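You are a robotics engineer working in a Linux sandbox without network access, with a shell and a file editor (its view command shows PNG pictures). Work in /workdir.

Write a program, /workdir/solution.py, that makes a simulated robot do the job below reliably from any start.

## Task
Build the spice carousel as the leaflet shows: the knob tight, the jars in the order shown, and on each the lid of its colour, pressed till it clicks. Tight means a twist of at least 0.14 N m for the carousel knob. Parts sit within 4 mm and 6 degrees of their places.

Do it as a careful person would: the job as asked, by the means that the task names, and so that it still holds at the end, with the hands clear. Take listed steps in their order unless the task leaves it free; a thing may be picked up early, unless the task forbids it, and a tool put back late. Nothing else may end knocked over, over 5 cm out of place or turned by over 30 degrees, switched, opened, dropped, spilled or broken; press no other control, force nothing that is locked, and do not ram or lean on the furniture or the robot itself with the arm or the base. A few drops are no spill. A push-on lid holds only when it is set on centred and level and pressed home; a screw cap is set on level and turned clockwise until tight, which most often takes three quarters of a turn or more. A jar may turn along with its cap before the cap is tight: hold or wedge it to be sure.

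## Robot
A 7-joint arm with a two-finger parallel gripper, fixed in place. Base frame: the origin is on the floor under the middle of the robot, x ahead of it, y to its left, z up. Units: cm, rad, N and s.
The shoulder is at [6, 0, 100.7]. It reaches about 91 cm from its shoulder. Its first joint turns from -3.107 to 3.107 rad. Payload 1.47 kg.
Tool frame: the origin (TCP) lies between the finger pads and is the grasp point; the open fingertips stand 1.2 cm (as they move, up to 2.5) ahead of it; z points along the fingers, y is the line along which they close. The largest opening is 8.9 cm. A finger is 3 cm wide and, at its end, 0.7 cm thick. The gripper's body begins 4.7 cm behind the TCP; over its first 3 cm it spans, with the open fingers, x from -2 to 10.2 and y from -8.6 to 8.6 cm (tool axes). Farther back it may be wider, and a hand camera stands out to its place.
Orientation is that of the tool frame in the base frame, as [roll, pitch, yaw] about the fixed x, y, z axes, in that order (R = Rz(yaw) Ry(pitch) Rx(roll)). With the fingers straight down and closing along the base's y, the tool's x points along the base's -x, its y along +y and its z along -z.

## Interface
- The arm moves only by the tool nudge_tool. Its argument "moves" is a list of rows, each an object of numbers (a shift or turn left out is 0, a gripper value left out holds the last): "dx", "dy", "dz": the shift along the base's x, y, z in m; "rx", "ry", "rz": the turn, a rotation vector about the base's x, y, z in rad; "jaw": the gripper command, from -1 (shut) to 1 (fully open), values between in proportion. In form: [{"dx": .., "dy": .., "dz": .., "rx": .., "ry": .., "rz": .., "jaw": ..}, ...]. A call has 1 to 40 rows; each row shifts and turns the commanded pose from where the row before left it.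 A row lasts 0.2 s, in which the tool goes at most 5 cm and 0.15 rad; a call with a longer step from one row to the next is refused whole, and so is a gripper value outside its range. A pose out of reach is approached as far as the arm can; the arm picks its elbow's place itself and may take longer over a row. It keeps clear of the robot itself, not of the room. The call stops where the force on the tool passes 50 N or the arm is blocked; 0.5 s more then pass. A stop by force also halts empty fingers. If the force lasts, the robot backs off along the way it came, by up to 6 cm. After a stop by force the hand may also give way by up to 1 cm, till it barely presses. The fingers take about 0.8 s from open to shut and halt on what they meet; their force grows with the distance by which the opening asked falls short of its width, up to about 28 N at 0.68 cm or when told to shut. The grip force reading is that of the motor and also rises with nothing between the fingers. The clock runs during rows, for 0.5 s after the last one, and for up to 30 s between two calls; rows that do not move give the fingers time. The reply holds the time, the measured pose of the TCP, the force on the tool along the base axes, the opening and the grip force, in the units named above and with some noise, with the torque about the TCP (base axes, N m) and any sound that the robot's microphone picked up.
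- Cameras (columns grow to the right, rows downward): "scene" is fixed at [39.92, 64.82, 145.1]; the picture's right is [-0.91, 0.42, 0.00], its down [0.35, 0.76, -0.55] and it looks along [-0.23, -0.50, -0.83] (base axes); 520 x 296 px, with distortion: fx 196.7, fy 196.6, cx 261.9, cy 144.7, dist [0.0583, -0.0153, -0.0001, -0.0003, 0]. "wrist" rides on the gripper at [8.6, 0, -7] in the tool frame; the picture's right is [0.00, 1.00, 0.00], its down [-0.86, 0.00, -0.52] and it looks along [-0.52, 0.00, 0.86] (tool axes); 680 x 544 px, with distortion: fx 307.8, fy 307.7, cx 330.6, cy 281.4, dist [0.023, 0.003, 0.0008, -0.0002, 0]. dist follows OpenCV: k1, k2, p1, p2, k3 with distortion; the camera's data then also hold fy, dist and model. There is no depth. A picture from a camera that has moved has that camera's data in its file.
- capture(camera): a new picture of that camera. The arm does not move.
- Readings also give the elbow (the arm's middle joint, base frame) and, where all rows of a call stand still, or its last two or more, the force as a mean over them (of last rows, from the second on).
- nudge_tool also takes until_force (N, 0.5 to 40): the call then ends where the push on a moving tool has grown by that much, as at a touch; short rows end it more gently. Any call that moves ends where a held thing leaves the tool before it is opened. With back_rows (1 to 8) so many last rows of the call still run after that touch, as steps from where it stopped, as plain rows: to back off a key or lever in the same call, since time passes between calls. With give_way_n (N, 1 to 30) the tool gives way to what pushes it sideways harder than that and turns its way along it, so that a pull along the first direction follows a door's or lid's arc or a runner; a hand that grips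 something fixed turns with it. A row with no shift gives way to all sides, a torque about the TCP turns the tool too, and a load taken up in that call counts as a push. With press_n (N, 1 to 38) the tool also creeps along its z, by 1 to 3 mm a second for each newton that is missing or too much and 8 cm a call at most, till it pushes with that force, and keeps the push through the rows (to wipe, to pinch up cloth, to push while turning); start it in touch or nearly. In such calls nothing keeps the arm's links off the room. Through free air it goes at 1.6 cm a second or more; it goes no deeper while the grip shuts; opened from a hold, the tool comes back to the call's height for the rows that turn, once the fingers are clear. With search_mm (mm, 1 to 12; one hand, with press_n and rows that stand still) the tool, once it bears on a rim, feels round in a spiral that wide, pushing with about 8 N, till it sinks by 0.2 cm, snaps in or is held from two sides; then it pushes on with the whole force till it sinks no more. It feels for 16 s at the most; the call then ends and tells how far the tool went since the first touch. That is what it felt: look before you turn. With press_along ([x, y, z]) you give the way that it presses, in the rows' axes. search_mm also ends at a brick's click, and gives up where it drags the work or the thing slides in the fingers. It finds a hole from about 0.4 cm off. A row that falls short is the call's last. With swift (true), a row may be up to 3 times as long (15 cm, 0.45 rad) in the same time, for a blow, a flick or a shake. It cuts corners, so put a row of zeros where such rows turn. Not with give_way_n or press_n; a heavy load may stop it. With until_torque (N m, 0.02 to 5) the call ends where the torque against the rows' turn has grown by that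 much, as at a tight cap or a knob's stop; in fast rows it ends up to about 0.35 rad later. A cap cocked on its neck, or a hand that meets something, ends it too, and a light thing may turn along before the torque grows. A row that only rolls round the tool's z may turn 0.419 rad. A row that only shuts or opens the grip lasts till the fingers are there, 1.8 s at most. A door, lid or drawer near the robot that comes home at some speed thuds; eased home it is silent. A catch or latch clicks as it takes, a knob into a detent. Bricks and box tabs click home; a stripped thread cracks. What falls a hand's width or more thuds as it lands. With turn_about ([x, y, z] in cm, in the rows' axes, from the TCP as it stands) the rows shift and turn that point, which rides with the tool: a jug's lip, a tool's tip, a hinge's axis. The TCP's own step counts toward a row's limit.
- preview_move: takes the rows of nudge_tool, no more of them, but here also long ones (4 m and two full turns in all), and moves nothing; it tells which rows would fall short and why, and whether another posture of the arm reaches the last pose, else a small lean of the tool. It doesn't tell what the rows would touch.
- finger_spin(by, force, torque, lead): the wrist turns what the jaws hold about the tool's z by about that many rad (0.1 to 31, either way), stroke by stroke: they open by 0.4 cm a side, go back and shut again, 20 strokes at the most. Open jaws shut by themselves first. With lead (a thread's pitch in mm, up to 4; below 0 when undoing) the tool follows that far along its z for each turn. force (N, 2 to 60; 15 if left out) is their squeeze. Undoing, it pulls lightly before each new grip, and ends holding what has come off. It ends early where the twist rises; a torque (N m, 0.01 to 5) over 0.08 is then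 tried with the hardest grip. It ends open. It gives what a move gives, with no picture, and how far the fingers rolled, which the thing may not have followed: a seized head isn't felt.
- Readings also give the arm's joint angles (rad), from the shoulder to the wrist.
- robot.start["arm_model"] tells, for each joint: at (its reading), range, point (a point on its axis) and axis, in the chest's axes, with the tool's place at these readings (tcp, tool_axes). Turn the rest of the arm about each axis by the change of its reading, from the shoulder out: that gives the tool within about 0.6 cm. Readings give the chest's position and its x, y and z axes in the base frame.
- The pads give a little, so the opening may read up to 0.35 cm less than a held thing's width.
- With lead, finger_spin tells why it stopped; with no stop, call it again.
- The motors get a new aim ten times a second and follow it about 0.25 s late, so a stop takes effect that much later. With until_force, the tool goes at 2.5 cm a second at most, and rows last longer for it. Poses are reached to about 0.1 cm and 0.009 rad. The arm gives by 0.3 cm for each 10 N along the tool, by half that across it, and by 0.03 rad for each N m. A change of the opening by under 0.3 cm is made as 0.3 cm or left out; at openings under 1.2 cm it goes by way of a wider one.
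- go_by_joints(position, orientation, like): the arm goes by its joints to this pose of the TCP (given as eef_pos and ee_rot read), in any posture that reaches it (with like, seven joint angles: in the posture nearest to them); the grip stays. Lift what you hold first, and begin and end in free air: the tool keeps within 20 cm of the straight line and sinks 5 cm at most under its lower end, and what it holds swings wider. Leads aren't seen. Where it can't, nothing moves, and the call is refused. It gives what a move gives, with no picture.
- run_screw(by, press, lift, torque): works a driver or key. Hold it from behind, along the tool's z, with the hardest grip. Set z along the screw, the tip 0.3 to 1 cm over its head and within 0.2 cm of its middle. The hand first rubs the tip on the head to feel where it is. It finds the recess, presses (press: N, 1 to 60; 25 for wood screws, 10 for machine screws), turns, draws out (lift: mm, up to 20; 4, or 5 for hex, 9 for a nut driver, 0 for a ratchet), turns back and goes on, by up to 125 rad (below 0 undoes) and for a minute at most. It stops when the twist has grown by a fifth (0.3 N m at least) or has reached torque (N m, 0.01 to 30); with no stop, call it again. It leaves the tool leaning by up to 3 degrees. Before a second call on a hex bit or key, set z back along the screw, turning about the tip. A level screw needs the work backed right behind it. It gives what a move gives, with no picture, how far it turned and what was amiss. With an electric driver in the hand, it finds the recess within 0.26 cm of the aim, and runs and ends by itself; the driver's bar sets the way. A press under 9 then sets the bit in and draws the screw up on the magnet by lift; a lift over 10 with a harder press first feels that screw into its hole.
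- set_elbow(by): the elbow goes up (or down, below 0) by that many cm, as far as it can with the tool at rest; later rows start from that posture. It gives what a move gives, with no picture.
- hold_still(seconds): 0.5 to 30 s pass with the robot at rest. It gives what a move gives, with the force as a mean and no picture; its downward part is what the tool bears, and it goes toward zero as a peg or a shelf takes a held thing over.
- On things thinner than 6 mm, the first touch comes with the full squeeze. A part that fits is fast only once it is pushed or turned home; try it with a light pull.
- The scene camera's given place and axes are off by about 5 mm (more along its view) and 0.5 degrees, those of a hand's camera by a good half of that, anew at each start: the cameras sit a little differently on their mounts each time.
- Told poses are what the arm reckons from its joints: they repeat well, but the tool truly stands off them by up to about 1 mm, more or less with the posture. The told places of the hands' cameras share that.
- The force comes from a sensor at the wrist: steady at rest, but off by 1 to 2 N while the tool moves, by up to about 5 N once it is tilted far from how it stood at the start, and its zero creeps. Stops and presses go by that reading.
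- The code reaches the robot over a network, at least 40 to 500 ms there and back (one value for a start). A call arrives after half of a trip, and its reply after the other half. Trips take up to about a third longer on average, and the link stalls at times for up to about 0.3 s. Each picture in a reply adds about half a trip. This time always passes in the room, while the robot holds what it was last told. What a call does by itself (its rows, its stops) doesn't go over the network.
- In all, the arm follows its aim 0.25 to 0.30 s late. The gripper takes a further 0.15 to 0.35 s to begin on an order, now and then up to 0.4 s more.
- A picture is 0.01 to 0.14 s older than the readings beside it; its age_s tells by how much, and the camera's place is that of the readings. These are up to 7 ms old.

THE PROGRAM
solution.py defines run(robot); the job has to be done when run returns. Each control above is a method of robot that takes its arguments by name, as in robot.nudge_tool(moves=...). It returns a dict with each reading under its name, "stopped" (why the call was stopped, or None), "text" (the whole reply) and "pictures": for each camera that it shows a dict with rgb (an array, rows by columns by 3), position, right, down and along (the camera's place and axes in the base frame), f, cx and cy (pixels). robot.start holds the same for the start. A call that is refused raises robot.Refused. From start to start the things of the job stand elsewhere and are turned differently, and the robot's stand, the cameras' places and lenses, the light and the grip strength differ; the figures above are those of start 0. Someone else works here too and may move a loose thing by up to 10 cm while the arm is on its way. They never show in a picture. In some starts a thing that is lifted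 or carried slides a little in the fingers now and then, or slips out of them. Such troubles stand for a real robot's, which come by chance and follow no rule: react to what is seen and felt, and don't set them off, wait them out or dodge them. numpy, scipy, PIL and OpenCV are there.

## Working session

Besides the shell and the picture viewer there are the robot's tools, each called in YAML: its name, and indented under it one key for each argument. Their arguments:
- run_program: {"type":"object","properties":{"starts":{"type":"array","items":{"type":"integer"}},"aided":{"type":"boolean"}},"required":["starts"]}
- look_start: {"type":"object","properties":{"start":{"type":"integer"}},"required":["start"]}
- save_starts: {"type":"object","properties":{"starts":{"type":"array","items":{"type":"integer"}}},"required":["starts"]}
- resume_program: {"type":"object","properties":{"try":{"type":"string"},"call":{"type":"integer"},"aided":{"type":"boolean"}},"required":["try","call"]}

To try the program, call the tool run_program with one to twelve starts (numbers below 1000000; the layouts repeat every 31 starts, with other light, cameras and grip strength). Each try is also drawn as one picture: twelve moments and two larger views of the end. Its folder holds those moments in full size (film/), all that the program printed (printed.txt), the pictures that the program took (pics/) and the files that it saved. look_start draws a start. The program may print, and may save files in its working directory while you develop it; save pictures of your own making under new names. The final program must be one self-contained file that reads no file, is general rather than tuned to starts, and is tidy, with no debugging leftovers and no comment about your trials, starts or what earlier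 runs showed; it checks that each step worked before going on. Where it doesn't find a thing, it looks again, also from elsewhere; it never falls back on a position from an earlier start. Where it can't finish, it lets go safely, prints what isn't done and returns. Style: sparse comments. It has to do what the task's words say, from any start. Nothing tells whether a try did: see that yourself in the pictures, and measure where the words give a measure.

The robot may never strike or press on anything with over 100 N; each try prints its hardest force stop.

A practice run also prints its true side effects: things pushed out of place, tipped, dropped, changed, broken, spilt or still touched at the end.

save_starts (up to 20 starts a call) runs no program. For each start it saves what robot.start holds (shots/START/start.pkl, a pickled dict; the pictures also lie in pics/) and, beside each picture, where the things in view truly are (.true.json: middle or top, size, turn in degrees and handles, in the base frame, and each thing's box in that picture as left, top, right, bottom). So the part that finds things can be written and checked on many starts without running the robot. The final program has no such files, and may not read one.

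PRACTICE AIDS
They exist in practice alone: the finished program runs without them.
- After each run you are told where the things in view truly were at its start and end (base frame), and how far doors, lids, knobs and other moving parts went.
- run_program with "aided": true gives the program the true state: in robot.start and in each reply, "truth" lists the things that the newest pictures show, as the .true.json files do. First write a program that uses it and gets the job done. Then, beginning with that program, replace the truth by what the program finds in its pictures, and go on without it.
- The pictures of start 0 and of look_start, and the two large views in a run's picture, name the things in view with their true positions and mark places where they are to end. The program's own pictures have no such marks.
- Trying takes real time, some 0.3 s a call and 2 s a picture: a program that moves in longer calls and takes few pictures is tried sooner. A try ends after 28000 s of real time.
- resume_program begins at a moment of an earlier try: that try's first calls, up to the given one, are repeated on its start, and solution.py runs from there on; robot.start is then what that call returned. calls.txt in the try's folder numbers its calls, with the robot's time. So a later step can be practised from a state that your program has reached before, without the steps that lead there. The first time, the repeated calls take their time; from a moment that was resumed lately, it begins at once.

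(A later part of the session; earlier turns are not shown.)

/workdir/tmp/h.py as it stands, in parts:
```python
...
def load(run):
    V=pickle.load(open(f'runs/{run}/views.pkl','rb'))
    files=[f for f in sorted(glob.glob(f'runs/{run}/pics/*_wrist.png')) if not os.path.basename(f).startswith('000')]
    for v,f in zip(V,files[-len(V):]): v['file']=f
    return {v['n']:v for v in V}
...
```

run_program:
  starts: [177,178,179,180,181,182,183,184,185,186,187,188]

```text
start 177: the program ran to its end; ended at 867 s after 309 calls; force stops 0; side effects: none; picture: runs/041_start177/film.png
truly, at the start (base frame, cm): carousel base middle [42.6, 59.5, 81.3], turned -48.0 degrees; bamboo turntable middle [27.4, 81.5, 76.0], turned -90.0 degrees; bamboo jar ring middle [59.3, 45.1, 75.5], turned -42.0 degrees; steel sleeve middle [15.9, 53.4, 76.3], turned 26.0 degrees; red spice jar middle [26.8, 52.3, 77.5], turned -79.0 degrees; yellow spice jar middle [29.8, 45.3, 77.5], turned -130.0 degrees; green spice jar middle [3.4, 65.2, 77.5], turned -105.0 degrees; orange spice jar middle [23.4, 58.8, 77.5], turned -47.0 degrees; blue spice jar middle [21.1, 47.0, 77.5], turned -172.0 degrees; black spice jar middle [14.6, 71.0, 77.5], turned -44.0 degrees; carousel knob middle [40.7, 41.5, 75.6], turned -98.0 degrees; red jar lid middle [35.2, 50.5, 74.8], turned -108.0 degrees; yellow jar lid middle [52.7, 31.5, 74.8], turned -116.0 degrees; green jar lid middle [56.3, 65.5, 74.8], turned 156.0 degrees; orange jar lid middle [32.9, 35.1, 74.8], turned -109.0 degrees; blue jar lid middle [62.0, 28.9, 74.8], turned -130.0 degrees
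truly, at the end (base frame, cm): bamboo turntable middle [41.7, 58.0, 77.8], turned -90.0 degrees; bamboo jar ring middle [41.8, 58.0, 81.3], turned -36.0 degrees; steel sleeve middle [41.8, 58.0, 85.1], turned 30.0 degrees; red spice jar middle [42.4, 64.0, 80.1], turned -77.0 degrees; yellow spice jar middle [37.0, 61.6, 80.1], turned -106.0 degrees; green spice jar middle [36.6, 55.7, 80.1], turned 121.0 degrees; orange spice jar middle [41.4, 52.2, 80.1], turned -47.0 degrees; blue spice jar middle [46.8, 54.6, 80.1], turned -172.0 degrees; black spice jar middle [47.2, 60.6, 80.1], turned -77.0 degrees; carousel knob middle [41.8, 57.9, 89.1], turned -91.0 degrees; red jar lid middle [42.4, 64.0, 83.3], turned -7.0 degrees; yellow jar lid middle [37.0, 61.6, 83.3], turned -77.0 degrees; green jar lid middle [36.6, 55.7, 83.3], turned -142.0 degrees; orange jar lid middle [41.4, 52.2, 83.3], turned -137.0 degrees; blue jar lid middle [46.8, 54.6, 83.3], turned 36.0 degrees; black jar lid middle [47.2, 60.6, 83.3], turned -138.0 degrees

start 178: the program ran to its end; ended at 793 s after 296 calls; force stops 0; side effects: none; picture: runs/041_start178/film.png
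truly, at the start (base frame, cm): carousel base middle [61.8, 17.0, 81.3], turned -90.0 degrees; bamboo turntable middle [66.7, 42.5, 76.0], turned -72.0 degrees; bamboo jar ring middle [65.1, -8.6, 75.5], turned -179.0 degrees; steel sleeve middle [52.1, 28.0, 76.3], turned -96.0 degrees; red spice jar middle [50.6, 34.4, 77.5], turned 161.0 degrees; yellow spice jar middle [41.1, 10.2, 77.5], turned 13.0 degrees; green spice jar middle [40.3, 18.3, 77.5], turned -39.0 degrees; orange spice jar middle [48.9, 20.5, 77.5], turned -112.0 degrees; blue spice jar middle [47.7, 43.0, 77.5], turned -84.0 degrees; black spice jar middle [40.0, 49.4, 77.5], turned 53.0 degrees; carousel knob middle [39.5, 36.4, 75.6], turned 162.0 degrees; red jar lid middle [68.7, 5.4, 74.8], turned 17.0 degrees; yellow jar lid middle [45.2, 2.2, 74.8], turned -63.0 degrees; green jar lid middle [47.0, -14.3, 74.8], turned 80.0 degrees; orange jar lid middle [55.8, 5.4, 74.8], turned 98.0 degrees; blue jar lid middle [42.7, -4.7, 74.8], turned -88.0 degrees
truly, at the end (base frame, cm): bamboo turntable middle [61.8, 17.0, 77.8], turned -73.0 degrees; bamboo jar ring middle [61.9, 17.0, 81.3], turned -136.0 degrees; steel sleeve middle [61.9, 17.0, 85.1], turned -105.0 degrees; red spice jar middle [66.1, 21.2, 80.1], turned 161.0 degrees; yellow spice jar middle [60.4, 22.8, 80.1], turned 21.0 degrees; green spice jar middle [56.3, 18.6, 80.1], turned -48.0 degrees; orange spice jar middle [57.8, 12.8, 80.1], turned -103.0 degrees; blue spice jar middle [63.5, 11.3, 80.1], turned -62.0 degrees; black spice jar middle [67.7, 15.5, 80.1], turned 33.0 degrees; carousel knob middle [61.8, 17.0, 89.1], turned 164.0 degrees; red jar lid middle [66.1, 21.2, 83.3], turned 85.0 degrees; yellow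 jar lid middle [60.4, 22.8, 83.3], turned -54.0 degrees; green jar lid middle [56.3, 18.6, 83.3], turned 162.0 degrees; orange jar lid middle [57.8, 12.8, 83.3], turned 63.0 degrees; blue jar lid middle [63.5, 11.3, 83.3], turned -105.0 degrees; black jar lid middle [67.7, 15.5, 83.3], turned -103.0 degrees

start 179: the program ran to its end; ended at 819 s after 276 calls; force stops 0; side effects: none; picture: runs/041_start179/film.png
truly, at the start (base frame, cm): carousel base middle [66.9, 2.4, 81.3], turned -8.0 degrees; bamboo turntable middle [70.7, 21.8, 76.0], turned -177.0 degrees; bamboo jar ring middle [71.4, -17.1, 75.5], turned -93.0 degrees; steel sleeve middle [46.0, 4.9, 76.3], turned -38.0 degrees; red spice jar middle [53.1, 5.3, 77.5], turned -10.0 degrees; yellow spice jar middle [55.2, 14.5, 77.5], turned 2.0 degrees; green spice jar middle [51.4, 32.2, 77.5], turned -69.0 degrees; orange spice jar middle [50.1, 25.2, 77.5], turned 171.0 degrees; blue spice jar middle [43.4, 16.6, 77.5], turned -104.0 degrees; black spice jar middle [61.4, 36.4, 77.5], turned 62.0 degrees; carousel knob middle [52.1, -8.8, 75.6], turned 154.0 degrees; red jar lid middle [39.3, -2.1, 74.8], turned -72.0 degrees; yellow jar lid middle [46.4, -1.7, 74.8], turned -179.0 degrees; green jar lid middle [39.8, -29.7, 74.8], turned -131.0 degrees; orange jar lid middle [52.4, -26.9, 74.8], turned -43.0 degrees; blue jar lid middle [67.9, -31.8, 74.8], turned -96.0 degrees
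truly, at the end (base frame, cm): bamboo turntable middle [66.8, 2.3, 77.8], turned 169.0 degrees; bamboo jar ring middle [66.9, 2.3, 81.3], turned -86.0 degrees; steel sleeve middle [66.9, 2.3, 85.1], turned -39.0 degrees; red spice jar middle [72.3, -0.1, 80.1], turned -3.0 degrees; yellow spice jar middle [71.7, 5.6, 80.1], turned 2.0 degrees; green spice jar middle [66.6, 8.3, 80.1], turned 58.0 degrees; orange spice jar middle [61.7, 5.0, 80.1], turned 166.0 degrees; blue spice jar middle [62.1, -1.0, 80.1], turned -105.0 degrees; black spice jar middle [67.5, -3.6, 80.1], turned 40.0 degrees; carousel knob middle [66.8, 2.4, 89.1], turned 162.0 degrees; red jar lid middle [72.3, -0.1, 83.3], turned -88.0 degrees; yellow jar lid middle [71.7, 5.6, 83.3], turned -134.0 degrees; green jar lid middle [66.6, 8.3, 83.3], turned -124.0 degrees; orange jar lid middle [61.7, 5.0, 83.3], turned -62.0 degrees; blue jar lid middle [62.1, -1.0, 83.3], turned 14.0 degrees; black jar lid middle [67.5, -3.6, 83.3], turned -63.0 degrees

start 180: the program ran to its end; ended at 1278 s after 457 calls; force stops 0; side effects: none; picture: runs/041_start180/film.png
truly, at the start (base frame, cm): carousel base middle [73.2, 14.7, 81.3], turned 170.0 degrees; bamboo turntable middle [73.7, 41.6, 76.0], turned -83.0 degrees; bamboo jar ring middle [72.8, -6.4, 75.5], turned -97.0 degrees; steel sleeve middle [44.8, 18.1, 76.3], turned 146.0 degrees; red spice jar middle [59.0, 23.9, 77.5], turned -142.0 degrees; yellow spice jar middle [47.4, 29.3, 77.5], turned -1.0 degrees; green spice jar middle [43.0, 47.5, 77.5], turned 46.0 degrees; orange spice jar middle [57.6, 30.8, 77.5], turned -81.0 degrees; blue spice jar middle [56.6, 39.5, 77.5], turned 50.0 degrees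; black spice jar middle [51.2, 47.0, 77.5], turned -70.0 degrees; carousel knob middle [48.4, 8.0, 75.6], turned 16.0 degrees; red jar lid middle [57.9, -6.3, 74.8], turned -169.0 degrees; yellow jar lid middle [54.7, -13.0, 74.8], turned -10.0 degrees; green jar lid middle [57.2, 1.1, 74.8], turned -87.0 degrees; orange jar lid middle [55.4, 9.8, 74.8], turned 106.0 degrees; blue jar lid middle [49.2, 0.2, 74.8], turned -126.0 degrees
truly, at the end (base frame, cm): bamboo turntable middle [72.9, 14.5, 77.8], turned -97.0 degrees; bamboo jar ring middle [73.0, 14.7, 81.3], turned -73.0 degrees; steel sleeve middle [73.0, 14.6, 85.1], turned 123.0 degrees; red spice jar middle [67.3, 16.0, 80.1], turned -114.0 degrees; yellow spice jar middle [69.0, 10.3, 80.1], turned -5.0 degrees; green spice jar middle [74.8, 8.9, 80.1], turned 32.0 degrees; orange spice jar middle [78.8, 13.3, 80.1], turned 140.0 degrees; blue spice jar middle [77.0, 18.9, 80.1], turned 52.0 degrees; black spice jar middle [71.4, 20.3, 80.1], turned 66.0 degrees; carousel knob middle [72.9, 14.6, 89.1], turned 10.0 degrees; red jar lid middle [67.3, 16.0, 83.3], turned 152.0 degrees; yellow jar lid middle [69.0, 10.3, 83.3], turned 49.0 degrees; green jar lid middle [74.8, 8.9, 83.3], turned -124.0 degrees; orange jar lid middle [78.8, 13.3, 83.3], turned 106.0 degrees; blue jar lid middle [77.0, 18.9, 83.3], turned -126.0 degrees; black jar lid middle [71.4, 20.3, 83.3], turned -178.0 degrees

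start 181: the program ran to its end; ended at 807 s after 246 calls; force stops 0; side effects: sp jar blue on the floor; picture: runs/041_start181/film.png
truly, at the start (base frame, cm): carousel base middle [48.1, 11.1, 81.3], turned 8.0 degrees; bamboo turntable middle [61.4, 37.5, 76.0], turned 7.0 degrees; bamboo jar ring middle [63.8, -11.8, 75.5], turned 179.0 degrees; steel sleeve middle [59.0, 22.4, 76.3], turned -133.0 degrees; red spice jar middle [34.6, 41.3, 77.5], turned -1.0 degrees; yellow spice jar middle [45.3, 36.1, 77.5], turned 131.0 degrees; green spice jar middle [39.7, 50.5, 77.5], turned -73.0 degrees; orange spice jar middle [41.6, 27.4, 77.5], turned 39.0 degrees; blue spice jar middle [33.0, 51.9, 77.5], turned 177.0 degrees; black spice jar middle [46.2, 43.6, 77.5], turned -116.0 degrees; carousel knob middle [66.1, 14.0, 75.6], turned -136.0 degrees; red jar lid middle [40.2, -7.3, 74.8], turned -36.0 degrees; yellow jar lid middle [44.1, -14.0, 74.8], turned -1.0 degrees; green jar lid middle [35.0, 20.0, 74.8], turned -67.0 degrees; orange jar lid middle [64.1, 2.5, 74.8], turned 62.0 degrees; blue jar lid middle [34.8, -16.4, 74.8], turned -60.0 degrees
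truly, at the end (base frame, cm): bamboo turntable middle [48.1, 11.1, 77.8], turned 7.0 degrees; bamboo jar ring middle [48.2, 11.0, 81.3], turned -142.0 degrees; steel sleeve middle [48.1, 11.1, 85.1], turned -135.0 degrees; red spice jar middle [52.8, 14.7, 80.1], turned -1.0 degrees; yellow spice jar middle [45.3, 36.1, 77.5], turned 131.0 degrees; green spice jar middle [39.7, 50.5, 77.5], turned -73.0 degrees; orange spice jar middle [41.6, 27.4, 77.5], turned 39.0 degrees; black spice jar middle [53.6, 8.8, 80.1], turned -146.0 degrees; carousel knob middle [48.1, 11.1, 89.1], turned -129.0 degrees; red jar lid middle [40.2, -7.3, 74.8], turned -36.0 degrees; yellow jar lid middle [44.1, -14.0, 74.8], turned -1.0 degrees; green jar lid middle [35.0, 20.0, 74.8], turned -67.0 degrees; orange jar lid middle [64.1, 2.5, 74.8], turned 62.0 degrees; blue jar lid middle [34.8, -16.4, 74.8], turned -60.0 degrees; black jar lid middle [31.7, -3.4, 74.8], turned 161.0 degrees
Stopped because the blue jar was not found. Not done: blue jar, orange jar, green jar, yellow jar, red lid, black lid, blue lid, orange lid, green lid, yellow lid.

start 182: the program ran to its end; ended at 784 s after 298 calls; force stops 0; side effects: none; picture: runs/041_start182/film.png
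truly, at the start (base frame, cm): carousel base middle [66.8, 17.0, 81.3], turned -90.0 degrees; bamboo turntable middle [71.4, 37.5, 76.0], turned -180.0 degrees; bamboo jar ring middle [69.5, -4.2, 75.5], turned -86.0 degrees; steel sleeve middle [54.7, 8.8, 76.3], turned 55.0 degrees; red spice jar middle [58.3, 27.9, 77.5], turned -2.0 degrees; yellow spice jar middle [44.7, 29.3, 77.5], turned -46.0 degrees; green spice jar middle [46.7, 42.1, 77.5], turned -98.0 degrees; orange spice jar middle [56.2, 21.2, 77.5], turned 5.0 degrees; blue spice jar middle [47.6, 20.4, 77.5], turned 142.0 degrees; black spice jar middle [56.7, 44.5, 77.5], turned 50.0 degrees; carousel knob middle [78.0, 21.1, 75.6], turned 69.0 degrees; red jar lid middle [48.3, 6.3, 74.8], turned 2.0 degrees; yellow jar lid middle [46.7, -3.6, 74.8], turned -110.0 degrees; green jar lid middle [54.7, 1.8, 74.8], turned -91.0 degrees; orange jar lid middle [53.6, -14.8, 74.8], turned -126.0 degrees; blue jar lid middle [73.6, -18.1, 74.8], turned 87.0 degrees
truly, at the end (base frame, cm): bamboo turntable middle [66.9, 17.0, 77.8], turned 173.0 degrees; bamboo jar ring middle [66.9, 17.0, 81.3], turned -69.0 degrees; steel sleeve middle [66.8, 17.0, 85.1], turned 57.0 degrees; red spice jar middle [63.2, 12.5, 80.1], turned 58.0 degrees; yellow spice jar middle [69.0, 11.4, 80.1], turned -46.0 degrees; green spice jar middle [72.8, 15.9, 80.1], turned -118.0 degrees; orange spice jar middle [70.7, 21.5, 80.1], turned -125.0 degrees; blue spice jar middle [64.9, 22.6, 80.1], turned 141.0 degrees; black spice jar middle [61.1, 18.0, 80.1], turned 43.0 degrees; carousel knob middle [66.8, 17.0, 89.1], turned 98.0 degrees; red jar lid middle [63.2, 12.5, 83.3], turned 2.0 degrees; yellow jar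 lid middle [69.0, 11.4, 83.3], turned -141.0 degrees; green jar lid middle [72.8, 15.9, 83.3], turned -89.0 degrees; orange jar lid middle [70.7, 21.5, 83.3], turned -159.0 degrees; blue jar lid middle [64.9, 22.6, 83.3], turned 78.0 degrees; black jar lid middle [61.1, 18.0, 83.3], turned -122.0 degrees

start 183: the program ran to its end; ended at 763 s after 299 calls; force stops 0; side effects: none; picture: runs/041_start183/film.png
truly, at the start (base frame, cm): carousel base middle [45.0, 57.2, 81.3], turned -143.0 degrees; bamboo turntable middle [31.2, 75.4, 76.0], turned -18.0 degrees; bamboo jar ring middle [63.9, 40.9, 75.5], turned 41.0 degrees; steel sleeve middle [45.9, 21.4, 76.3], turned 102.0 degrees; red spice jar middle [23.9, 59.8, 77.5], turned -138.0 degrees; yellow spice jar middle [37.0, 45.5, 77.5], turned -116.0 degrees; green spice jar middle [26.2, 45.9, 77.5], turned 131.0 degrees; orange spice jar middle [59.1, 60.1, 77.5], turned -124.0 degrees; blue spice jar middle [18.3, 54.9, 77.5], turned 73.0 degrees; black spice jar middle [13.2, 62.3, 77.5], turned 165.0 degrees; carousel knob middle [29.1, 54.1, 75.6], turned -91.0 degrees; red jar lid middle [35.7, 35.0, 74.8], turned 91.0 degrees; yellow jar lid middle [61.1, 24.2, 74.8], turned -41.0 degrees; green jar lid middle [45.6, 37.1, 74.8], turned -75.0 degrees; orange jar lid middle [41.3, 29.3, 74.8], turned -4.0 degrees; blue jar lid middle [54.3, 19.2, 74.8], turned -15.0 degrees
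truly, at the end (base frame, cm): bamboo turntable middle [44.5, 56.4, 77.8], turned -16.0 degrees; bamboo jar ring middle [44.4, 56.4, 81.3], turned 22.0 degrees; steel sleeve middle [44.5, 56.4, 85.1], turned 97.0 degrees; red spice jar middle [45.1, 62.3, 80.1], turned -139.0 degrees; yellow spice jar middle [39.9, 59.9, 80.1], turned -60.0 degrees; green spice jar middle [39.0, 54.2, 80.1], turned 116.0 degrees; orange spice jar middle [43.7, 50.5, 80.1], turned -95.0 degrees; blue spice jar middle [49.2, 52.9, 80.1], turned 70.0 degrees; black spice jar middle [49.8, 58.7, 80.1], turned 135.0 degrees; carousel knob middle [44.4, 56.3, 89.1], turned -83.0 degrees; red jar lid middle [45.1, 62.3, 83.3], turned 68.0 degrees; yellow jar lid middle [39.8, 59.9, 83.3], turned -45.0 degrees; green jar lid middle [39.0, 54.2, 83.3], turned -83.0 degrees; orange jar lid middle [43.7, 50.5, 83.3], turned -14.0 degrees; blue jar lid middle [49.2, 52.9, 83.3], turned 180.0 degrees; black jar lid middle [49.8, 58.7, 83.3], turned -133.0 degrees

start 184: the program ran to its end; ended at 786 s after 301 calls; force stops 0; side effects: none; picture: runs/041_start184/film.png
truly, at the start (base frame, cm): carousel base middle [47.5, 53.7, 81.3], turned -43.0 degrees; bamboo turntable middle [38.1, 70.9, 76.0], turned -39.0 degrees; bamboo jar ring middle [64.4, 42.2, 75.5], turned -34.0 degrees; steel sleeve middle [35.5, 34.4, 76.3], turned -135.0 degrees; red spice jar middle [21.4, 63.9, 77.5], turned 116.0 degrees; yellow spice jar middle [28.5, 48.6, 77.5], turned -18.0 degrees; green spice jar middle [10.4, 65.8, 77.5], turned -129.0 degrees; orange spice jar middle [25.4, 40.4, 77.5], turned -74.0 degrees; blue spice jar middle [14.1, 56.6, 77.5], turned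 180.0 degrees; black spice jar middle [24.0, 77.4, 77.5], turned -44.0 degrees; carousel knob middle [59.5, 59.0, 75.6], turned -100.0 degrees; red jar lid middle [36.8, 42.1, 74.8], turned 121.0 degrees; yellow jar lid middle [40.7, 29.2, 74.8], turned 78.0 degrees; green jar lid middle [44.7, 40.0, 74.8], turned 26.0 degrees; orange jar lid middle [49.6, 24.7, 74.8], turned -9.0 degrees; blue jar lid middle [61.2, 22.8, 74.8], turned -126.0 degrees
truly, at the end (base frame, cm): bamboo turntable middle [47.4, 53.7, 77.8], turned -41.0 degrees; bamboo jar ring middle [47.5, 53.7, 81.3], turned -33.0 degrees; steel sleeve middle [47.4, 53.7, 85.1], turned 166.0 degrees; red spice jar middle [52.8, 56.4, 80.1], turned 116.0 degrees; yellow spice jar middle [47.9, 59.7, 80.1], turned -18.0 degrees; green spice jar middle [42.6, 56.8, 80.1], turned 36.0 degrees; orange spice jar middle [42.3, 51.1, 80.1], turned -90.0 degrees; blue spice jar middle [47.4, 47.8, 80.1], turned -177.0 degrees; black spice jar middle [52.5, 50.7, 80.1], turned -28.0 degrees; carousel knob middle [47.5, 53.7, 89.1], turned -161.0 degrees; red jar lid middle [52.8, 56.4, 83.3], turned 62.0 degrees; yellow jar lid middle [47.9, 59.7, 83.3], turned 81.0 degrees; green jar lid middle [42.6, 56.8, 83.3], turned -116.0 degrees; orange jar lid middle [42.3, 51.1, 83.3], turned -10.0 degrees; blue jar lid middle [47.4, 47.8, 83.3], turned 34.0 degrees; black jar lid middle [52.5, 50.7, 83.3], turned -18.0 degrees

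start 185: the program ran to its end; ended at 756 s after 285 calls; force stops 0; side effects: none; picture: runs/041_start185/film.png
truly, at the start (base frame, cm): carousel base middle [42.2, 54.7, 81.3], turned 34.0 degrees; bamboo turntable middle [34.0, 78.7, 76.0], turned 143.0 degrees; bamboo jar ring middle [62.7, 39.1, 75.5], turned -28.0 degrees; steel sleeve middle [10.6, 68.0, 76.3], turned 122.0 degrees; red spice jar middle [29.2, 63.1, 77.5], turned -64.0 degrees; yellow spice jar middle [17.5, 45.1, 77.5], turned 11.0 degrees; green spice jar middle [18.5, 64.2, 77.5], turned -28.0 degrees; orange spice jar middle [22.3, 56.2, 77.5], turned 42.0 degrees; blue spice jar middle [28.4, 48.4, 77.5], turned 54.0 degrees; black spice jar middle [14.2, 53.5, 77.5], turned 16.0 degrees; carousel knob middle [33.6, 35.2, 75.6], turned -55.0 degrees; red jar lid middle [41.9, 31.4, 74.8], turned 78.0 degrees; yellow jar lid middle [57.3, 22.6, 74.8], turned 43.0 degrees; green jar lid middle [48.6, 65.4, 74.8], turned -38.0 degrees; orange jar lid middle [24.9, 41.4, 74.8], turned 125.0 degrees; blue jar lid middle [50.7, 12.9, 74.8], turned 93.0 degrees
truly, at the end (base frame, cm): bamboo turntable middle [42.2, 54.8, 77.8], turned 143.0 degrees; bamboo jar ring middle [42.3, 54.8, 81.3], turned -36.0 degrees; steel sleeve middle [42.2, 54.8, 85.1], turned 151.0 degrees; red spice jar middle [42.8, 60.6, 80.1], turned -65.0 degrees; yellow spice jar middle [37.6, 58.3, 80.1], turned 10.0 degrees; green spice jar middle [36.9, 52.4, 80.1], turned -65.0 degrees; orange spice jar middle [41.7, 49.0, 80.1], turned 41.0 degrees; blue spice jar middle [47.2, 51.4, 80.1], turned 53.0 degrees; black spice jar middle [47.7, 57.2, 80.1], turned 2.0 degrees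; carousel knob middle [42.2, 54.7, 89.1], turned -50.0 degrees; red jar lid middle [42.8, 60.6, 83.3], turned 76.0 degrees; yellow jar lid middle [37.6, 58.3, 83.3], turned 48.0 degrees; green jar lid middle [36.9, 52.4, 83.3], turned -136.0 degrees; orange jar lid middle [41.7, 49.0, 83.3], turned 145.0 degrees; blue jar lid middle [47.2, 51.4, 83.3], turned -103.0 degrees; black jar lid middle [47.7, 57.2, 83.3], turned -40.0 degrees

start 186: the program ran to its end; ended at 880 s after 298 calls; force stops 0; side effects: none; picture: runs/041_start186/film.png
truly, at the start (base frame, cm): carousel base middle [46.9, 48.5, 81.3], turned 135.0 degrees; bamboo turntable middle [28.3, 67.9, 76.0], turned 24.0 degrees; bamboo jar ring middle [61.9, 35.7, 75.5], turned 36.0 degrees; steel sleeve middle [38.0, 40.0, 76.3], turned -135.0 degrees; red spice jar middle [28.1, 40.8, 77.5], turned -70.0 degrees; yellow spice jar middle [22.1, 36.8, 77.5], turned -59.0 degrees; green spice jar middle [7.1, 58.4, 77.5], turned 14.0 degrees; orange spice jar middle [24.4, 47.8, 77.5], turned 75.0 degrees; blue spice jar middle [12.7, 47.0, 77.5], turned -118.0 degrees; black spice jar middle [17.0, 53.4, 77.5], turned -32.0 degrees; carousel knob middle [40.5, 22.4, 75.6], turned -33.0 degrees; red jar lid middle [48.8, 24.9, 74.8], turned -13.0 degrees; yellow jar lid middle [55.7, 18.3, 74.8], turned 4.0 degrees; green jar lid middle [35.5, 34.1, 74.8], turned 69.0 degrees; orange jar lid middle [32.8, 24.1, 74.8], turned 0.0 degrees; blue jar lid middle [45.4, 11.5, 74.8], turned -23.0 degrees
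truly, at the end (base frame, cm): bamboo turntable middle [47.0, 48.5, 77.8], turned 17.0 degrees; bamboo jar ring middle [47.0, 48.6, 81.3], turned 15.0 degrees; steel sleeve middle [46.9, 48.5, 85.1], turned -140.0 degrees; red spice jar middle [45.5, 42.9, 80.1], turned -75.0 degrees; yellow spice jar middle [51.2, 44.4, 80.1], turned -90.0 degrees; green spice jar middle [52.7, 50.0, 80.1], turned 14.0 degrees; orange spice jar middle [48.6, 54.3, 80.1], turned 76.0 degrees; blue spice jar middle [42.9, 52.8, 80.1], turned -121.0 degrees; black spice jar middle [41.2, 47.2, 80.1], turned -20.0 degrees; carousel knob middle [46.9, 48.5, 89.1], turned -24.0 degrees; red jar lid middle [45.5, 42.9, 83.3], turned -14.0 degrees; yellow jar lid middle [51.2, 44.4, 83.3], turned -155.0 degrees; green jar lid middle [52.7, 50.0, 83.3], turned 62.0 degrees; orange jar lid middle [48.6, 54.3, 83.3], turned 2.0 degrees; blue jar lid middle [42.9, 52.8, 83.3], turned -27.0 degrees; black jar lid middle [41.2, 47.2, 83.3], turned 63.0 degrees

start 187: the program ran to its end; ended at 742 s after 276 calls; force stops 0; side effects: none; picture: runs/041_start187/film.png
truly, at the start (base frame, cm): carousel base middle [28.9, 51.8, 81.3], turned -27.0 degrees; bamboo turntable middle [20.8, 72.0, 76.0], turned -47.0 degrees; bamboo jar ring middle [49.5, 41.4, 75.5], turned 41.0 degrees; steel sleeve middle [14.5, 48.6, 76.3], turned 48.0 degrees; red spice jar middle [9.8, 81.6, 77.5], turned -159.0 degrees; yellow spice jar middle [19.5, 34.4, 77.5], turned 174.0 degrees; green spice jar middle [0.9, 47.5, 77.5], turned 160.0 degrees; orange spice jar middle [14.5, 56.7, 77.5], turned 142.0 degrees; blue spice jar middle [5.8, 67.4, 77.5], turned 155.0 degrees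; black spice jar middle [0.9, 61.5, 77.5], turned 20.0 degrees; carousel knob middle [21.3, 24.9, 75.6], turned 3.0 degrees; red jar lid middle [30.0, 20.8, 74.8], turned -78.0 degrees; yellow jar lid middle [44.9, 25.7, 74.8], turned -29.0 degrees; green jar lid middle [31.7, 37.0, 74.8], turned 136.0 degrees; orange jar lid middle [27.3, 29.7, 74.8], turned 88.0 degrees; blue jar lid middle [39.7, 17.7, 74.8], turned 60.0 degrees
truly, at the end (base frame, cm): bamboo turntable middle [28.8, 51.9, 77.8], turned -46.0 degrees; bamboo jar ring middle [28.9, 51.9, 81.3], turned 34.0 degrees; steel sleeve middle [28.8, 51.7, 85.1], turned 49.0 degrees; red spice jar middle [29.4, 45.9, 80.1], turned 178.0 degrees; yellow spice jar middle [34.2, 49.5, 80.1], turned 157.0 degrees; orange spice jar middle [28.5, 57.9, 80.1], turned 107.0 degrees; blue spice jar middle [23.5, 54.6, 80.1], turned -158.0 degrees; black spice jar middle [24.0, 48.7, 80.1], turned -18.0 degrees; carousel knob middle [28.9, 51.8, 89.1], turned 12.0 degrees; red jar lid middle [29.4, 45.9, 83.3], turned -100.0 degrees; yellow jar lid middle [34.2, 49.5, 83.3], turned -135.0 degrees; green jar lid middle [33.8, 55.2, 83.3], turned -172.0 degrees; orange jar lid middle [28.5, 57.9, 83.3], turned 106.0 degrees; blue jar lid middle [23.5, 54.6, 83.3], turned 60.0 degrees; black jar lid middle [24.0, 48.7, 83.3], turned -31.0 degrees

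start 188: the program ran to its end; ended at 889 s after 290 calls; force stops 0; side effects: none; picture: runs/041_start188/film.png
truly, at the start (base frame, cm): carousel base middle [45.8, 55.7, 81.3], turned -45.0 degrees; bamboo turntable middle [37.5, 76.3, 76.0], turned 52.0 degrees; bamboo jar ring middle [61.8, 45.8, 75.5], turned -133.0 degrees; steel sleeve middle [33.8, 43.8, 76.3], turned 41.0 degrees; red spice jar middle [38.9, 40.0, 77.5], turned 109.0 degrees; yellow spice jar middle [9.6, 61.9, 77.5], turned -143.0 degrees; green spice jar middle [33.4, 59.3, 77.5], turned 118.0 degrees; orange spice jar middle [22.0, 65.2, 77.5], turned 10.0 degrees; blue spice jar middle [26.9, 53.8, 77.5], turned 80.0 degrees; black spice jar middle [13.3, 71.0, 77.5], turned 48.0 degrees; carousel knob middle [19.5, 57.0, 75.6], turned -119.0 degrees; red jar lid middle [52.2, 26.4, 74.8], turned 59.0 degrees; yellow jar lid middle [42.5, 25.7, 74.8], turned -123.0 degrees; green jar lid middle [43.6, 34.5, 74.8], turned 106.0 degrees; orange jar lid middle [30.8, 37.9, 74.8], turned 138.0 degrees; blue jar lid middle [53.9, 18.6, 74.8], turned -153.0 degrees
truly, at the end (base frame, cm): bamboo turntable middle [45.7, 55.6, 77.8], turned 36.0 degrees; bamboo jar ring middle [45.7, 55.6, 81.3], turned -91.0 degrees; steel sleeve middle [45.8, 55.5, 85.1], turned 49.0 degrees; red spice jar middle [45.6, 49.7, 80.1], turned 110.0 degrees; yellow spice jar middle [50.9, 52.5, 80.1], turned -150.0 degrees; green spice jar middle [50.8, 58.4, 80.1], turned 141.0 degrees; orange spice jar middle [45.9, 61.4, 80.1], turned 10.0 degrees; blue spice jar middle [40.7, 58.8, 80.1], turned 79.0 degrees; black spice jar middle [40.6, 52.8, 80.1], turned -87.0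 degrees; carousel knob middle [45.7, 55.5, 89.1], turned -122.0 degrees; red jar lid middle [45.6, 49.7, 83.3], turned 59.0 degrees; yellow jar lid middle [50.9, 52.5, 83.3], turned -122.0 degrees; green jar lid middle [50.8, 58.4, 83.3], turned 106.0 degrees; orange jar lid middle [45.9, 61.4, 83.3], turned 139.0 degrees; blue jar lid middle [40.7, 58.8, 83.3], turned -145.0 degrees; black jar lid middle [40.6, 52.8, 83.3], turned -162.0 degrees
```

View /workdir/runs/041_start181/film.png

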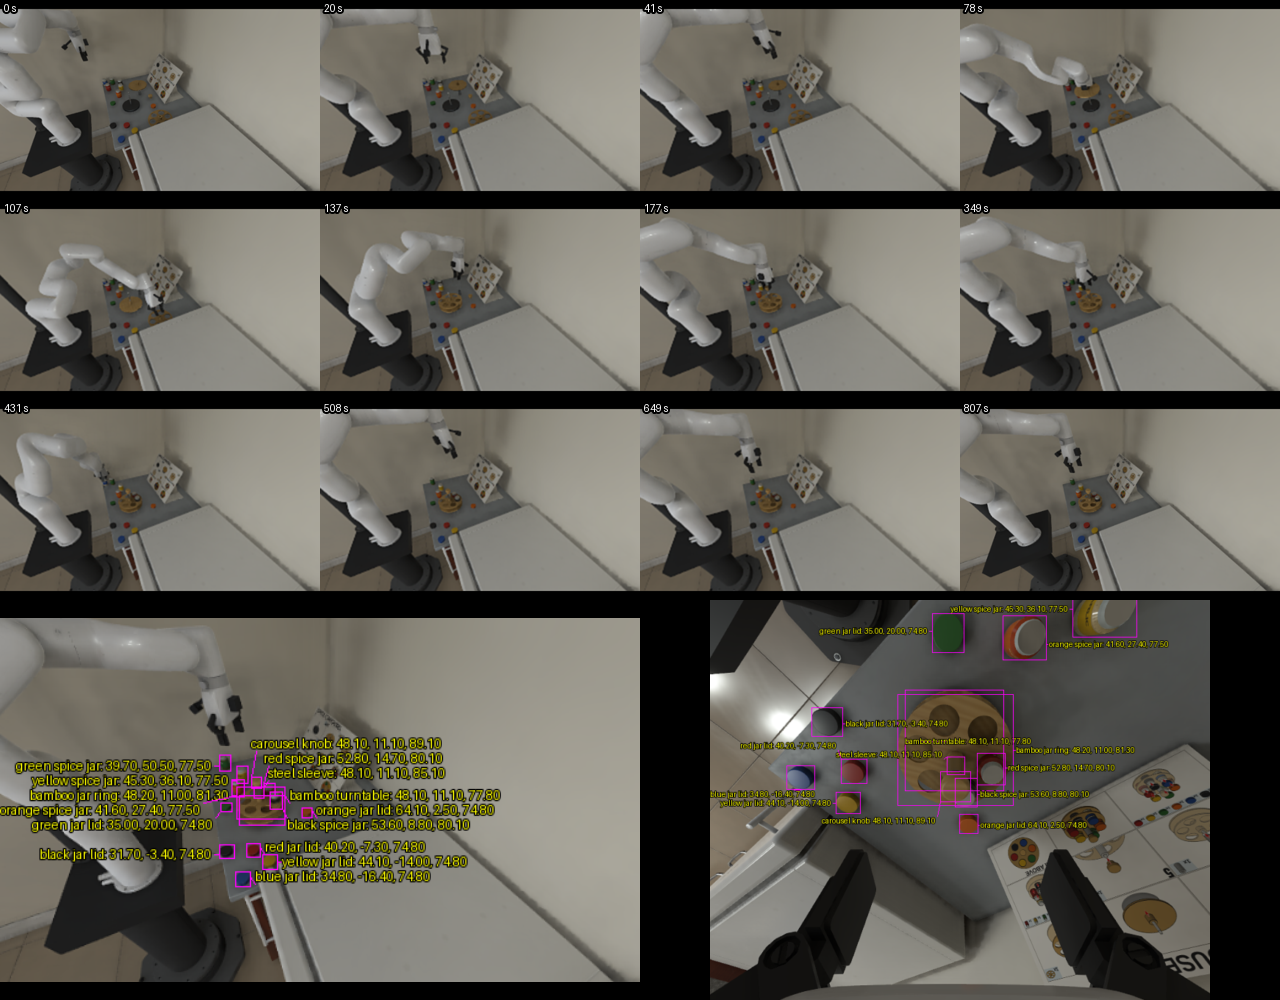

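```bash
cd /workdir && cp solution.py tmp/final_v7.py && cp -r src tmp/src_v7 && ls runs/041_start181 && cut -c1-200 runs/041_start181/calls.txt | sed -n 95,175p; ls runs/041_start181/pics | tr '\n' ' ' | head -c 3000
```

```text
calls.txt
film
film.png
pics
printed.txt
solution.py
95 349.1 s capture
96 368.2 s nudge_tool
97 368.4 s capture
98 373.3 s nudge_tool
99 373.5 s capture
100 375.6 s nudge_tool
101 377.1 s nudge_tool
102 378.0 s nudge_tool
103 381.7 s nudge_tool
104 381.9 s capture
105 384.5 s nudge_tool
106 387.8 s nudge_tool
107 389.1 s nudge_tool
108 390.5 s nudge_tool
109 390.6 s capture
110 394.8 s nudge_tool
111 395.0 s capture
112 399.9 s nudge_tool
113 400.0 s capture
114 402.1 s nudge_tool
115 403.6 s nudge_tool
116 404.7 s nudge_tool
117 408.6 s nudge_tool
118 408.8 s capture
119 411.1 s nudge_tool
120 414.4 s nudge_tool
121 415.7 s nudge_tool
122 417.0 s nudge_tool
123 417.2 s capture
124 422.1 s nudge_tool
125 422.2 s capture
126 426.9 s nudge_tool
127 427.1 s capture
128 429.2 s nudge_tool
129 430.7 s nudge_tool
130 431.6 s nudge_tool
131 433.1 s nudge_tool
132 441.9 s nudge_tool
133 442.9 s nudge_tool
134 443.1 s capture
135 445.9 s nudge_tool
136 446.1 s capture
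137 449.8 s nudge_tool
138 449.9 s capture
139 453.6 s nudge_tool
140 453.7 s capture
141 467.8 s nudge_tool
142 468.0 s capture
143 472.2 s nudge_tool
144 472.4 s capture
145 475.8 s nudge_tool
146 476.0 s capture
147 479.4 s nudge_tool
148 479.6 s capture
149 501.1 s nudge_tool
150 501.4 s capture
151 504.3 s nudge_tool
152 504.4 s capture
153 508.1 s nudge_tool
154 508.2 s capture
155 511.9 s nudge_tool
156 512.0 s capture
157 524.8 s nudge_tool
158 524.9 s capture
159 529.0 s nudge_tool
160 529.1 s capture
161 532.6 s nudge_tool
162 532.7 s capture
163 536.2 s nudge_tool
164 536.4 s capture
165 556.9 s nudge_tool
166 557.1 s capture
167 559.9 s nudge_tool
168 560.1 s capture
169 563.7 s nudge_tool
170 563.9 s capture
171 567.5 s nudge_tool
172 567.7 s capture
173 580.6 s nudge_tool
174 580.8 s capture
175 584.9 s nudge_tool
000_scene.json 000_scene.png 000_wrist.json 000_wrist.png 004_wrist.json 004_wrist.png 005_scene.json 005_scene.png 008_wrist.json 008_wrist.png 009_scene.json 009_scene.png 014_wrist.json 014_wrist.png 015_scene.json 015_scene.png 018_wrist.json 018_wrist.png 019_scene.json 019_scene.png 022_wrist.json 022_wrist.png 024_wrist.json 024_wrist.png 027_wrist.json 027_wrist.png 029_wrist.json 029_wrist.png 032_wrist.json 032_wrist.png 034_wrist.json 034_wrist.png 042_wrist.json 042_wrist.png 044_wrist.json 044_wrist.png 051_wrist.json 051_wrist.png 054_wrist.json 054_wrist.png 057_wrist.json 057_wrist.png 065_wrist.json 065_wrist.png 067_wrist.json 067_wrist.png 073_wrist.json 073_wrist.png 077_wrist.json 077_wrist.png 079_wrist.json 079_wrist.png 085_wrist.json 085_wrist.png 091_wrist.json 091_wrist.png 093_wrist.json 093_wrist.png 096_wrist.json 096_wrist.png 101_wrist.json 101_wrist.png 118_wrist.json 118_wrist.png 121_wrist.json 121_wrist.png 123_wrist.json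 123_wrist.png 128_wrist.json 128_wrist.png 134_wrist.json 134_wrist.png 136_wrist.json 136_wrist.png 138_wrist.json 138_wrist.png 144_wrist.json 144_wrist.png 149_wrist.json 149_wrist.png 151_wrist.json 151_wrist.png 153_wrist.json 153_wrist.png 161_wrist.json 161_wrist.png 163_wrist.json 163_wrist.png 165_wrist.json 165_wrist.png 168_wrist.json 168_wrist.png 170_wrist.json 170_wrist.png 172_wrist.json 172_wrist.png 174_wrist.json 174_wrist.png 177_wrist.json 177_wrist.png 179_wrist.json 179_wrist.png 181_wrist.json 181_wrist.png 184_wrist.json 184_wrist.png 186_wrist.json 186_wrist.png 188_wrist.json 188_wrist.png 190_wrist.json 190_wrist.png 192_wrist.json 192_wrist.png 195_wrist.json 195_wrist.png 197_wrist.json 197_wrist.png 199_wrist.json 199_wrist.png 201_wrist.json 201_wrist.png 204_wrist.json 204_wrist.png 206_wrist.json 206_wrist.png 209_wrist.json 209_wrist.png 211_wrist.json 211_wrist.png 213_wrist.json 213_wrist.png 216_wrist.json 216_wrist.png 218_wrist.json 218_wrist.png 220_wrist.json 220_wrist.png 222_wrist.json 222_wrist.png 224_wrist.json 224_wrist.png 226_wrist.json 226_wrist.png 228_wrist.json 228_wrist.png 231_wrist.json 231_wrist.png 233_wrist.json 233_wrist.png 235_wrist.json 235_wrist.png 237_wrist.json 237_wrist.png 239_wrist.json 239_wrist.png 242_wrist.json 242_wrist.png 244_wrist.json 244_wrist.png 246_wrist.json 246_wrist.png 248_wrist.json 248_wrist.png 250_wrist.json 250_wrist.png 252_wrist.json 252_wrist.png 254_wrist.json 254_wrist.png 257_wrist.json 257_wrist.png 260_wrist.json 260_wrist.png 262_wrist.json 262_wrist.png 264_wrist.json 264_wrist.png 266_wrist.json 266_wrist.png 269_wrist.json 269_wrist.png 271_wrist.json 271_wrist.png 273_wrist.json 273_wrist.png 275_wrist.json 275_wrist.png 277_wrist.json 277_wrist.png 279_wrist.json 279_wrist.png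 281_wrist.json 281_wrist.png 283_wrist.json 283_wrist.png 
```

```bash
cd /workdir && python - <<'E'
from PIL import Image
fs=['149','151','153','161','163','165']
im=Image.new('RGB',(3*567,2*453))
for i,f in enumerate(fs):
    im.paste(Image.open(f'runs/041_start181/pics/{f}_wrist.png').resize((567,453)),((i%3)*567,(i//3)*453))
im.save('tmp/m.png')
import json
for f in fs:
    j=json.load(open(f'runs/041_start181/pics/{f}_wrist.json')); print(f,j.get('position'),j.get('along'))
E
sed -n 1380,1520p solution.py
```

```text
149 [61.29, 2.93, 100.87] [-0.5168, 0.3871, -0.7636]
151 [32.73, 41.04, 98.3] [-0.0098, 0.8119, -0.5837]
153 [32.8, 40.79, 88.81] [-0.0035, 0.8107, -0.5855]
161 [34.8, 14.05, 125.99] [0.4999, -0.1316, -0.856]
163 [45.78, 23.33, 120.26] [0.0874, -0.3702, -0.9249]
165 [61.27, 13.22, 124.97] [-0.2836, -0.0711, -0.9563]
    def rise(self):
        position = self.cruise(self.arm.aim[0])
        if position[2] > self.arm.aim[0][2]:
            self.arm.move(position)

    def holding(self):
        return self.held is not None and abs(self.arm.width - self.gap) < 1.0

    def check_hold(self):
        if self.held and not self.holding():
            name = self.held.name
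            self.scene.dropped[name], self.held = self.in_hand(), None
            raise Trouble(f'the {name} left the fingers')

    def upright_tilt(self):
        return np.arctan2(-self.held.axis[0], -self.held.axis[2])

    # Handling

    def pick(self, name, tilt, heading):
        arm, scene = self.arm, self.scene
        part = scene.loose[name]
        width, spare = grip_width(part, heading), scene.spare(part)

        def approach(over):
            way = heading + part.lying * wrap(4 * (direction(part.axis) - heading)) / 4
            position = grip_position(part, way, tilt)
            if over:
                fingers = fingertip(width) * np.cos(tilt) + 1.5 * abs(np.sin(tilt))
                position[2] = max(top for _, _, top in part.columns()) + 2 + fingers
            arm.resync()
            if not arm.follow([(position, way, tilt)], until_force=6):
                scene.bumps.append((part, way))
                raise Trouble(f'the hand met something on its way to the {name}')

        self.travel(self.cruise(grip_position(part, heading, tilt)), heading, tilt, width + spare)
        view = self.look()
        part = scene.confirm(view, name)
        if name not in self.rechecked and not scene.neighbours_stayed(view, part):
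            self.rechecked.add(name)
            raise Trouble(f'something near the {name} has moved')
        approach(over=True)
        part = scene.confirm(self.look(), name)
        approach(over=False)
        arm.set_opening(0)
        if not -0.45 < arm.width - width < 0.3:
            scene.refuted.append(scene.loose.pop(name))
            if part.kind == 'jar' and abs(arm.width - 2 * part.radius) < 0.35:
                scene.loose[name] = part.flipped()
            arm.set_opening(width + spare)
            raise Trouble(f'the {name} is not between the fingers')
        del scene.loose[name]
        scene.dropped.pop(name, None)
        self.held, self.source, self.source_grip = in_tool(part, arm.position, arm.axes), part, (arm.heading, tilt)
        self.gap, self.rest_tilt, self.leeway = arm.width, tilt_at_rest(part, tilt), 1.0
        from_wall = scene.table.left - scene.table.local(part.middle)[1] - part.extent
        arm.move(arm.aim[0] + 1.5 * UP + np.clip(from_wall - 1, -1, 0) * scene.table.axes[:, 1])
        self.check_hold()

    def let_go(self, spare):
        part, self.held = self.in_hand(), None
        self.arm.set_opening(self.gap + spare + 0.05)
        return part

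    def set_down(self, spot, heading):
        arm, tilt = self.arm, self.rest_tilt
        position, rest = rest_pose(self.held, spot, heading, tilt)
        self.travel(self.cruise(position), heading, tilt)
        self.check_hold()
        self.measure_held(self.look())
        if rest.upright:
            tilt = np.clip(self.upright_tilt(), TIPPING[0] - 0.05, TIPPING[-1] + 0.05)
        position, rest = rest_pose(self.held, spot, heading, tilt)
        arm.follow([(position + 9 * UP, heading, tilt)])
        arm.move(position - 0.5 * UP, until_force=3)
        self.check_hold()
        if arm.position[2] > position[2] + self.leeway:
            self.taken.append(rest)
            self.leeway += 0.7
            raise Trouble('the place for setting down is taken')
        self.scene.loose[rest.name] = self.let_go(WIDE).resting(spot)
        self.rise()

    def move_aside(self, name, avoid=()):
        """Moves a part to a free spot, a tipped one turned a quarter if possible; if it is hemmed in, a neighbour."""
        scene = self.scene
        target = scene.loose[name]
        if target.radius > 5 and apart(target.foot, SHOULDER) > MAX_HUB_DISTANCE and not scene.grips(target):
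            return self.slide_disc(target)
        gaps = {part: apart(part.middle, target.middle) - part.extent for part in scene.loose.values()}
        for part in [target] + sorted((part for part in gaps if part is not target and gaps[part] < 10), key=gaps.get):
            grips = sorted(scene.grips(part), key=lambda grip: grip[0] + 0.05 * self.random.random())
            shunned = [*avoid, *self.taken] + [target] * target.upright
            shunned += [Part('ring', target.middle)] * (part is not target)
            for tilt in dict.fromkeys(tilt for _, tilt, _ in grips):
                heading = next(heading for _, other, heading in grips if other == tilt)
                held = in_tool(part, grip_position(part, heading, tilt), attitude(heading, tilt))
                plan = scene.plan_aside(held, tilt_at_rest(part, tilt), part, shunned)
                if plan:
                    self.pick(part.name, tilt, heading)
                    return self.set_down(*plan)
        scene.table.slack = min(scene.table.slack + 0.4, MAX_SLACK)
        raise Trouble(f'there is no way to move the {name}')

    def clear_place(self, part, goal, radius):
        for other in list(self.scene.loose.values()):
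            if other.radius < 5 and apart(other.middle, goal) < other.extent + radius:
                self.move_aside(other.name, [part.at(goal)])

    def make_room(self):
        """Clears the turntable's place, and slides the base nearer if the hand could not stand upright over it."""
        base = self.scene.built['base']
        if apart(base.foot, SHOULDER) > MAX_BASE_DISTANCE:
            self.slide_base(self.scene.nearer(base, MAX_BASE_DISTANCE))
        else:
            self.clear_place(base, base.foot, 9.0)

    def hand_for_drawing(self, part, goal, offset, opening):
        """Offset from the part's foot, heading and tilt at which the hand has room here and at the goal."""
        scene, tilts = self.scene, TILTS[TILTS < -0.45]
        costs = np.array([sum(
            hand_costs(place + offset(HEADINGS, tilt), HEADINGS, tilt, 5, opening, scene.table,
                       scene.parts(part.name) + [part.at(place)] * (part.kind == 'base'))
            for place in (part.foot, goal)) for tilt in tilts])
        if costs.min() == np.inf:
            raise Trouble(f'there is no way to draw the {part.name} nearer')
        row, column = np.unravel_index(costs.argmin(), costs.shape)
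        return offset(HEADINGS[column], tilts[row]), HEADINGS[column], tilts[row]

    def slide_base(self, goal):
        """Draws the base over the table by the foot of its post."""
        arm, scene = self.arm, self.scene
        base, post = scene.built['base'], Part('turntable', SEATS['turntable'] * UP)
        self.clear_place(base, goal, 9.6)
        offset, heading, tilt = self.hand_for_drawing(base, goal, functools.partial(grip_position, post), 3)
        self.travel(self.cruise(base.foot + offset), heading, tilt, 4)
        scene.find_carousel([self.look()])
        if not arm.move(scene.built['base'].foot + offset, until_force=6):
            raise Trouble('the fingers met something beside the post')
        arm.set_opening(0)
        arm.move(goal + offset, until_force=25)
```

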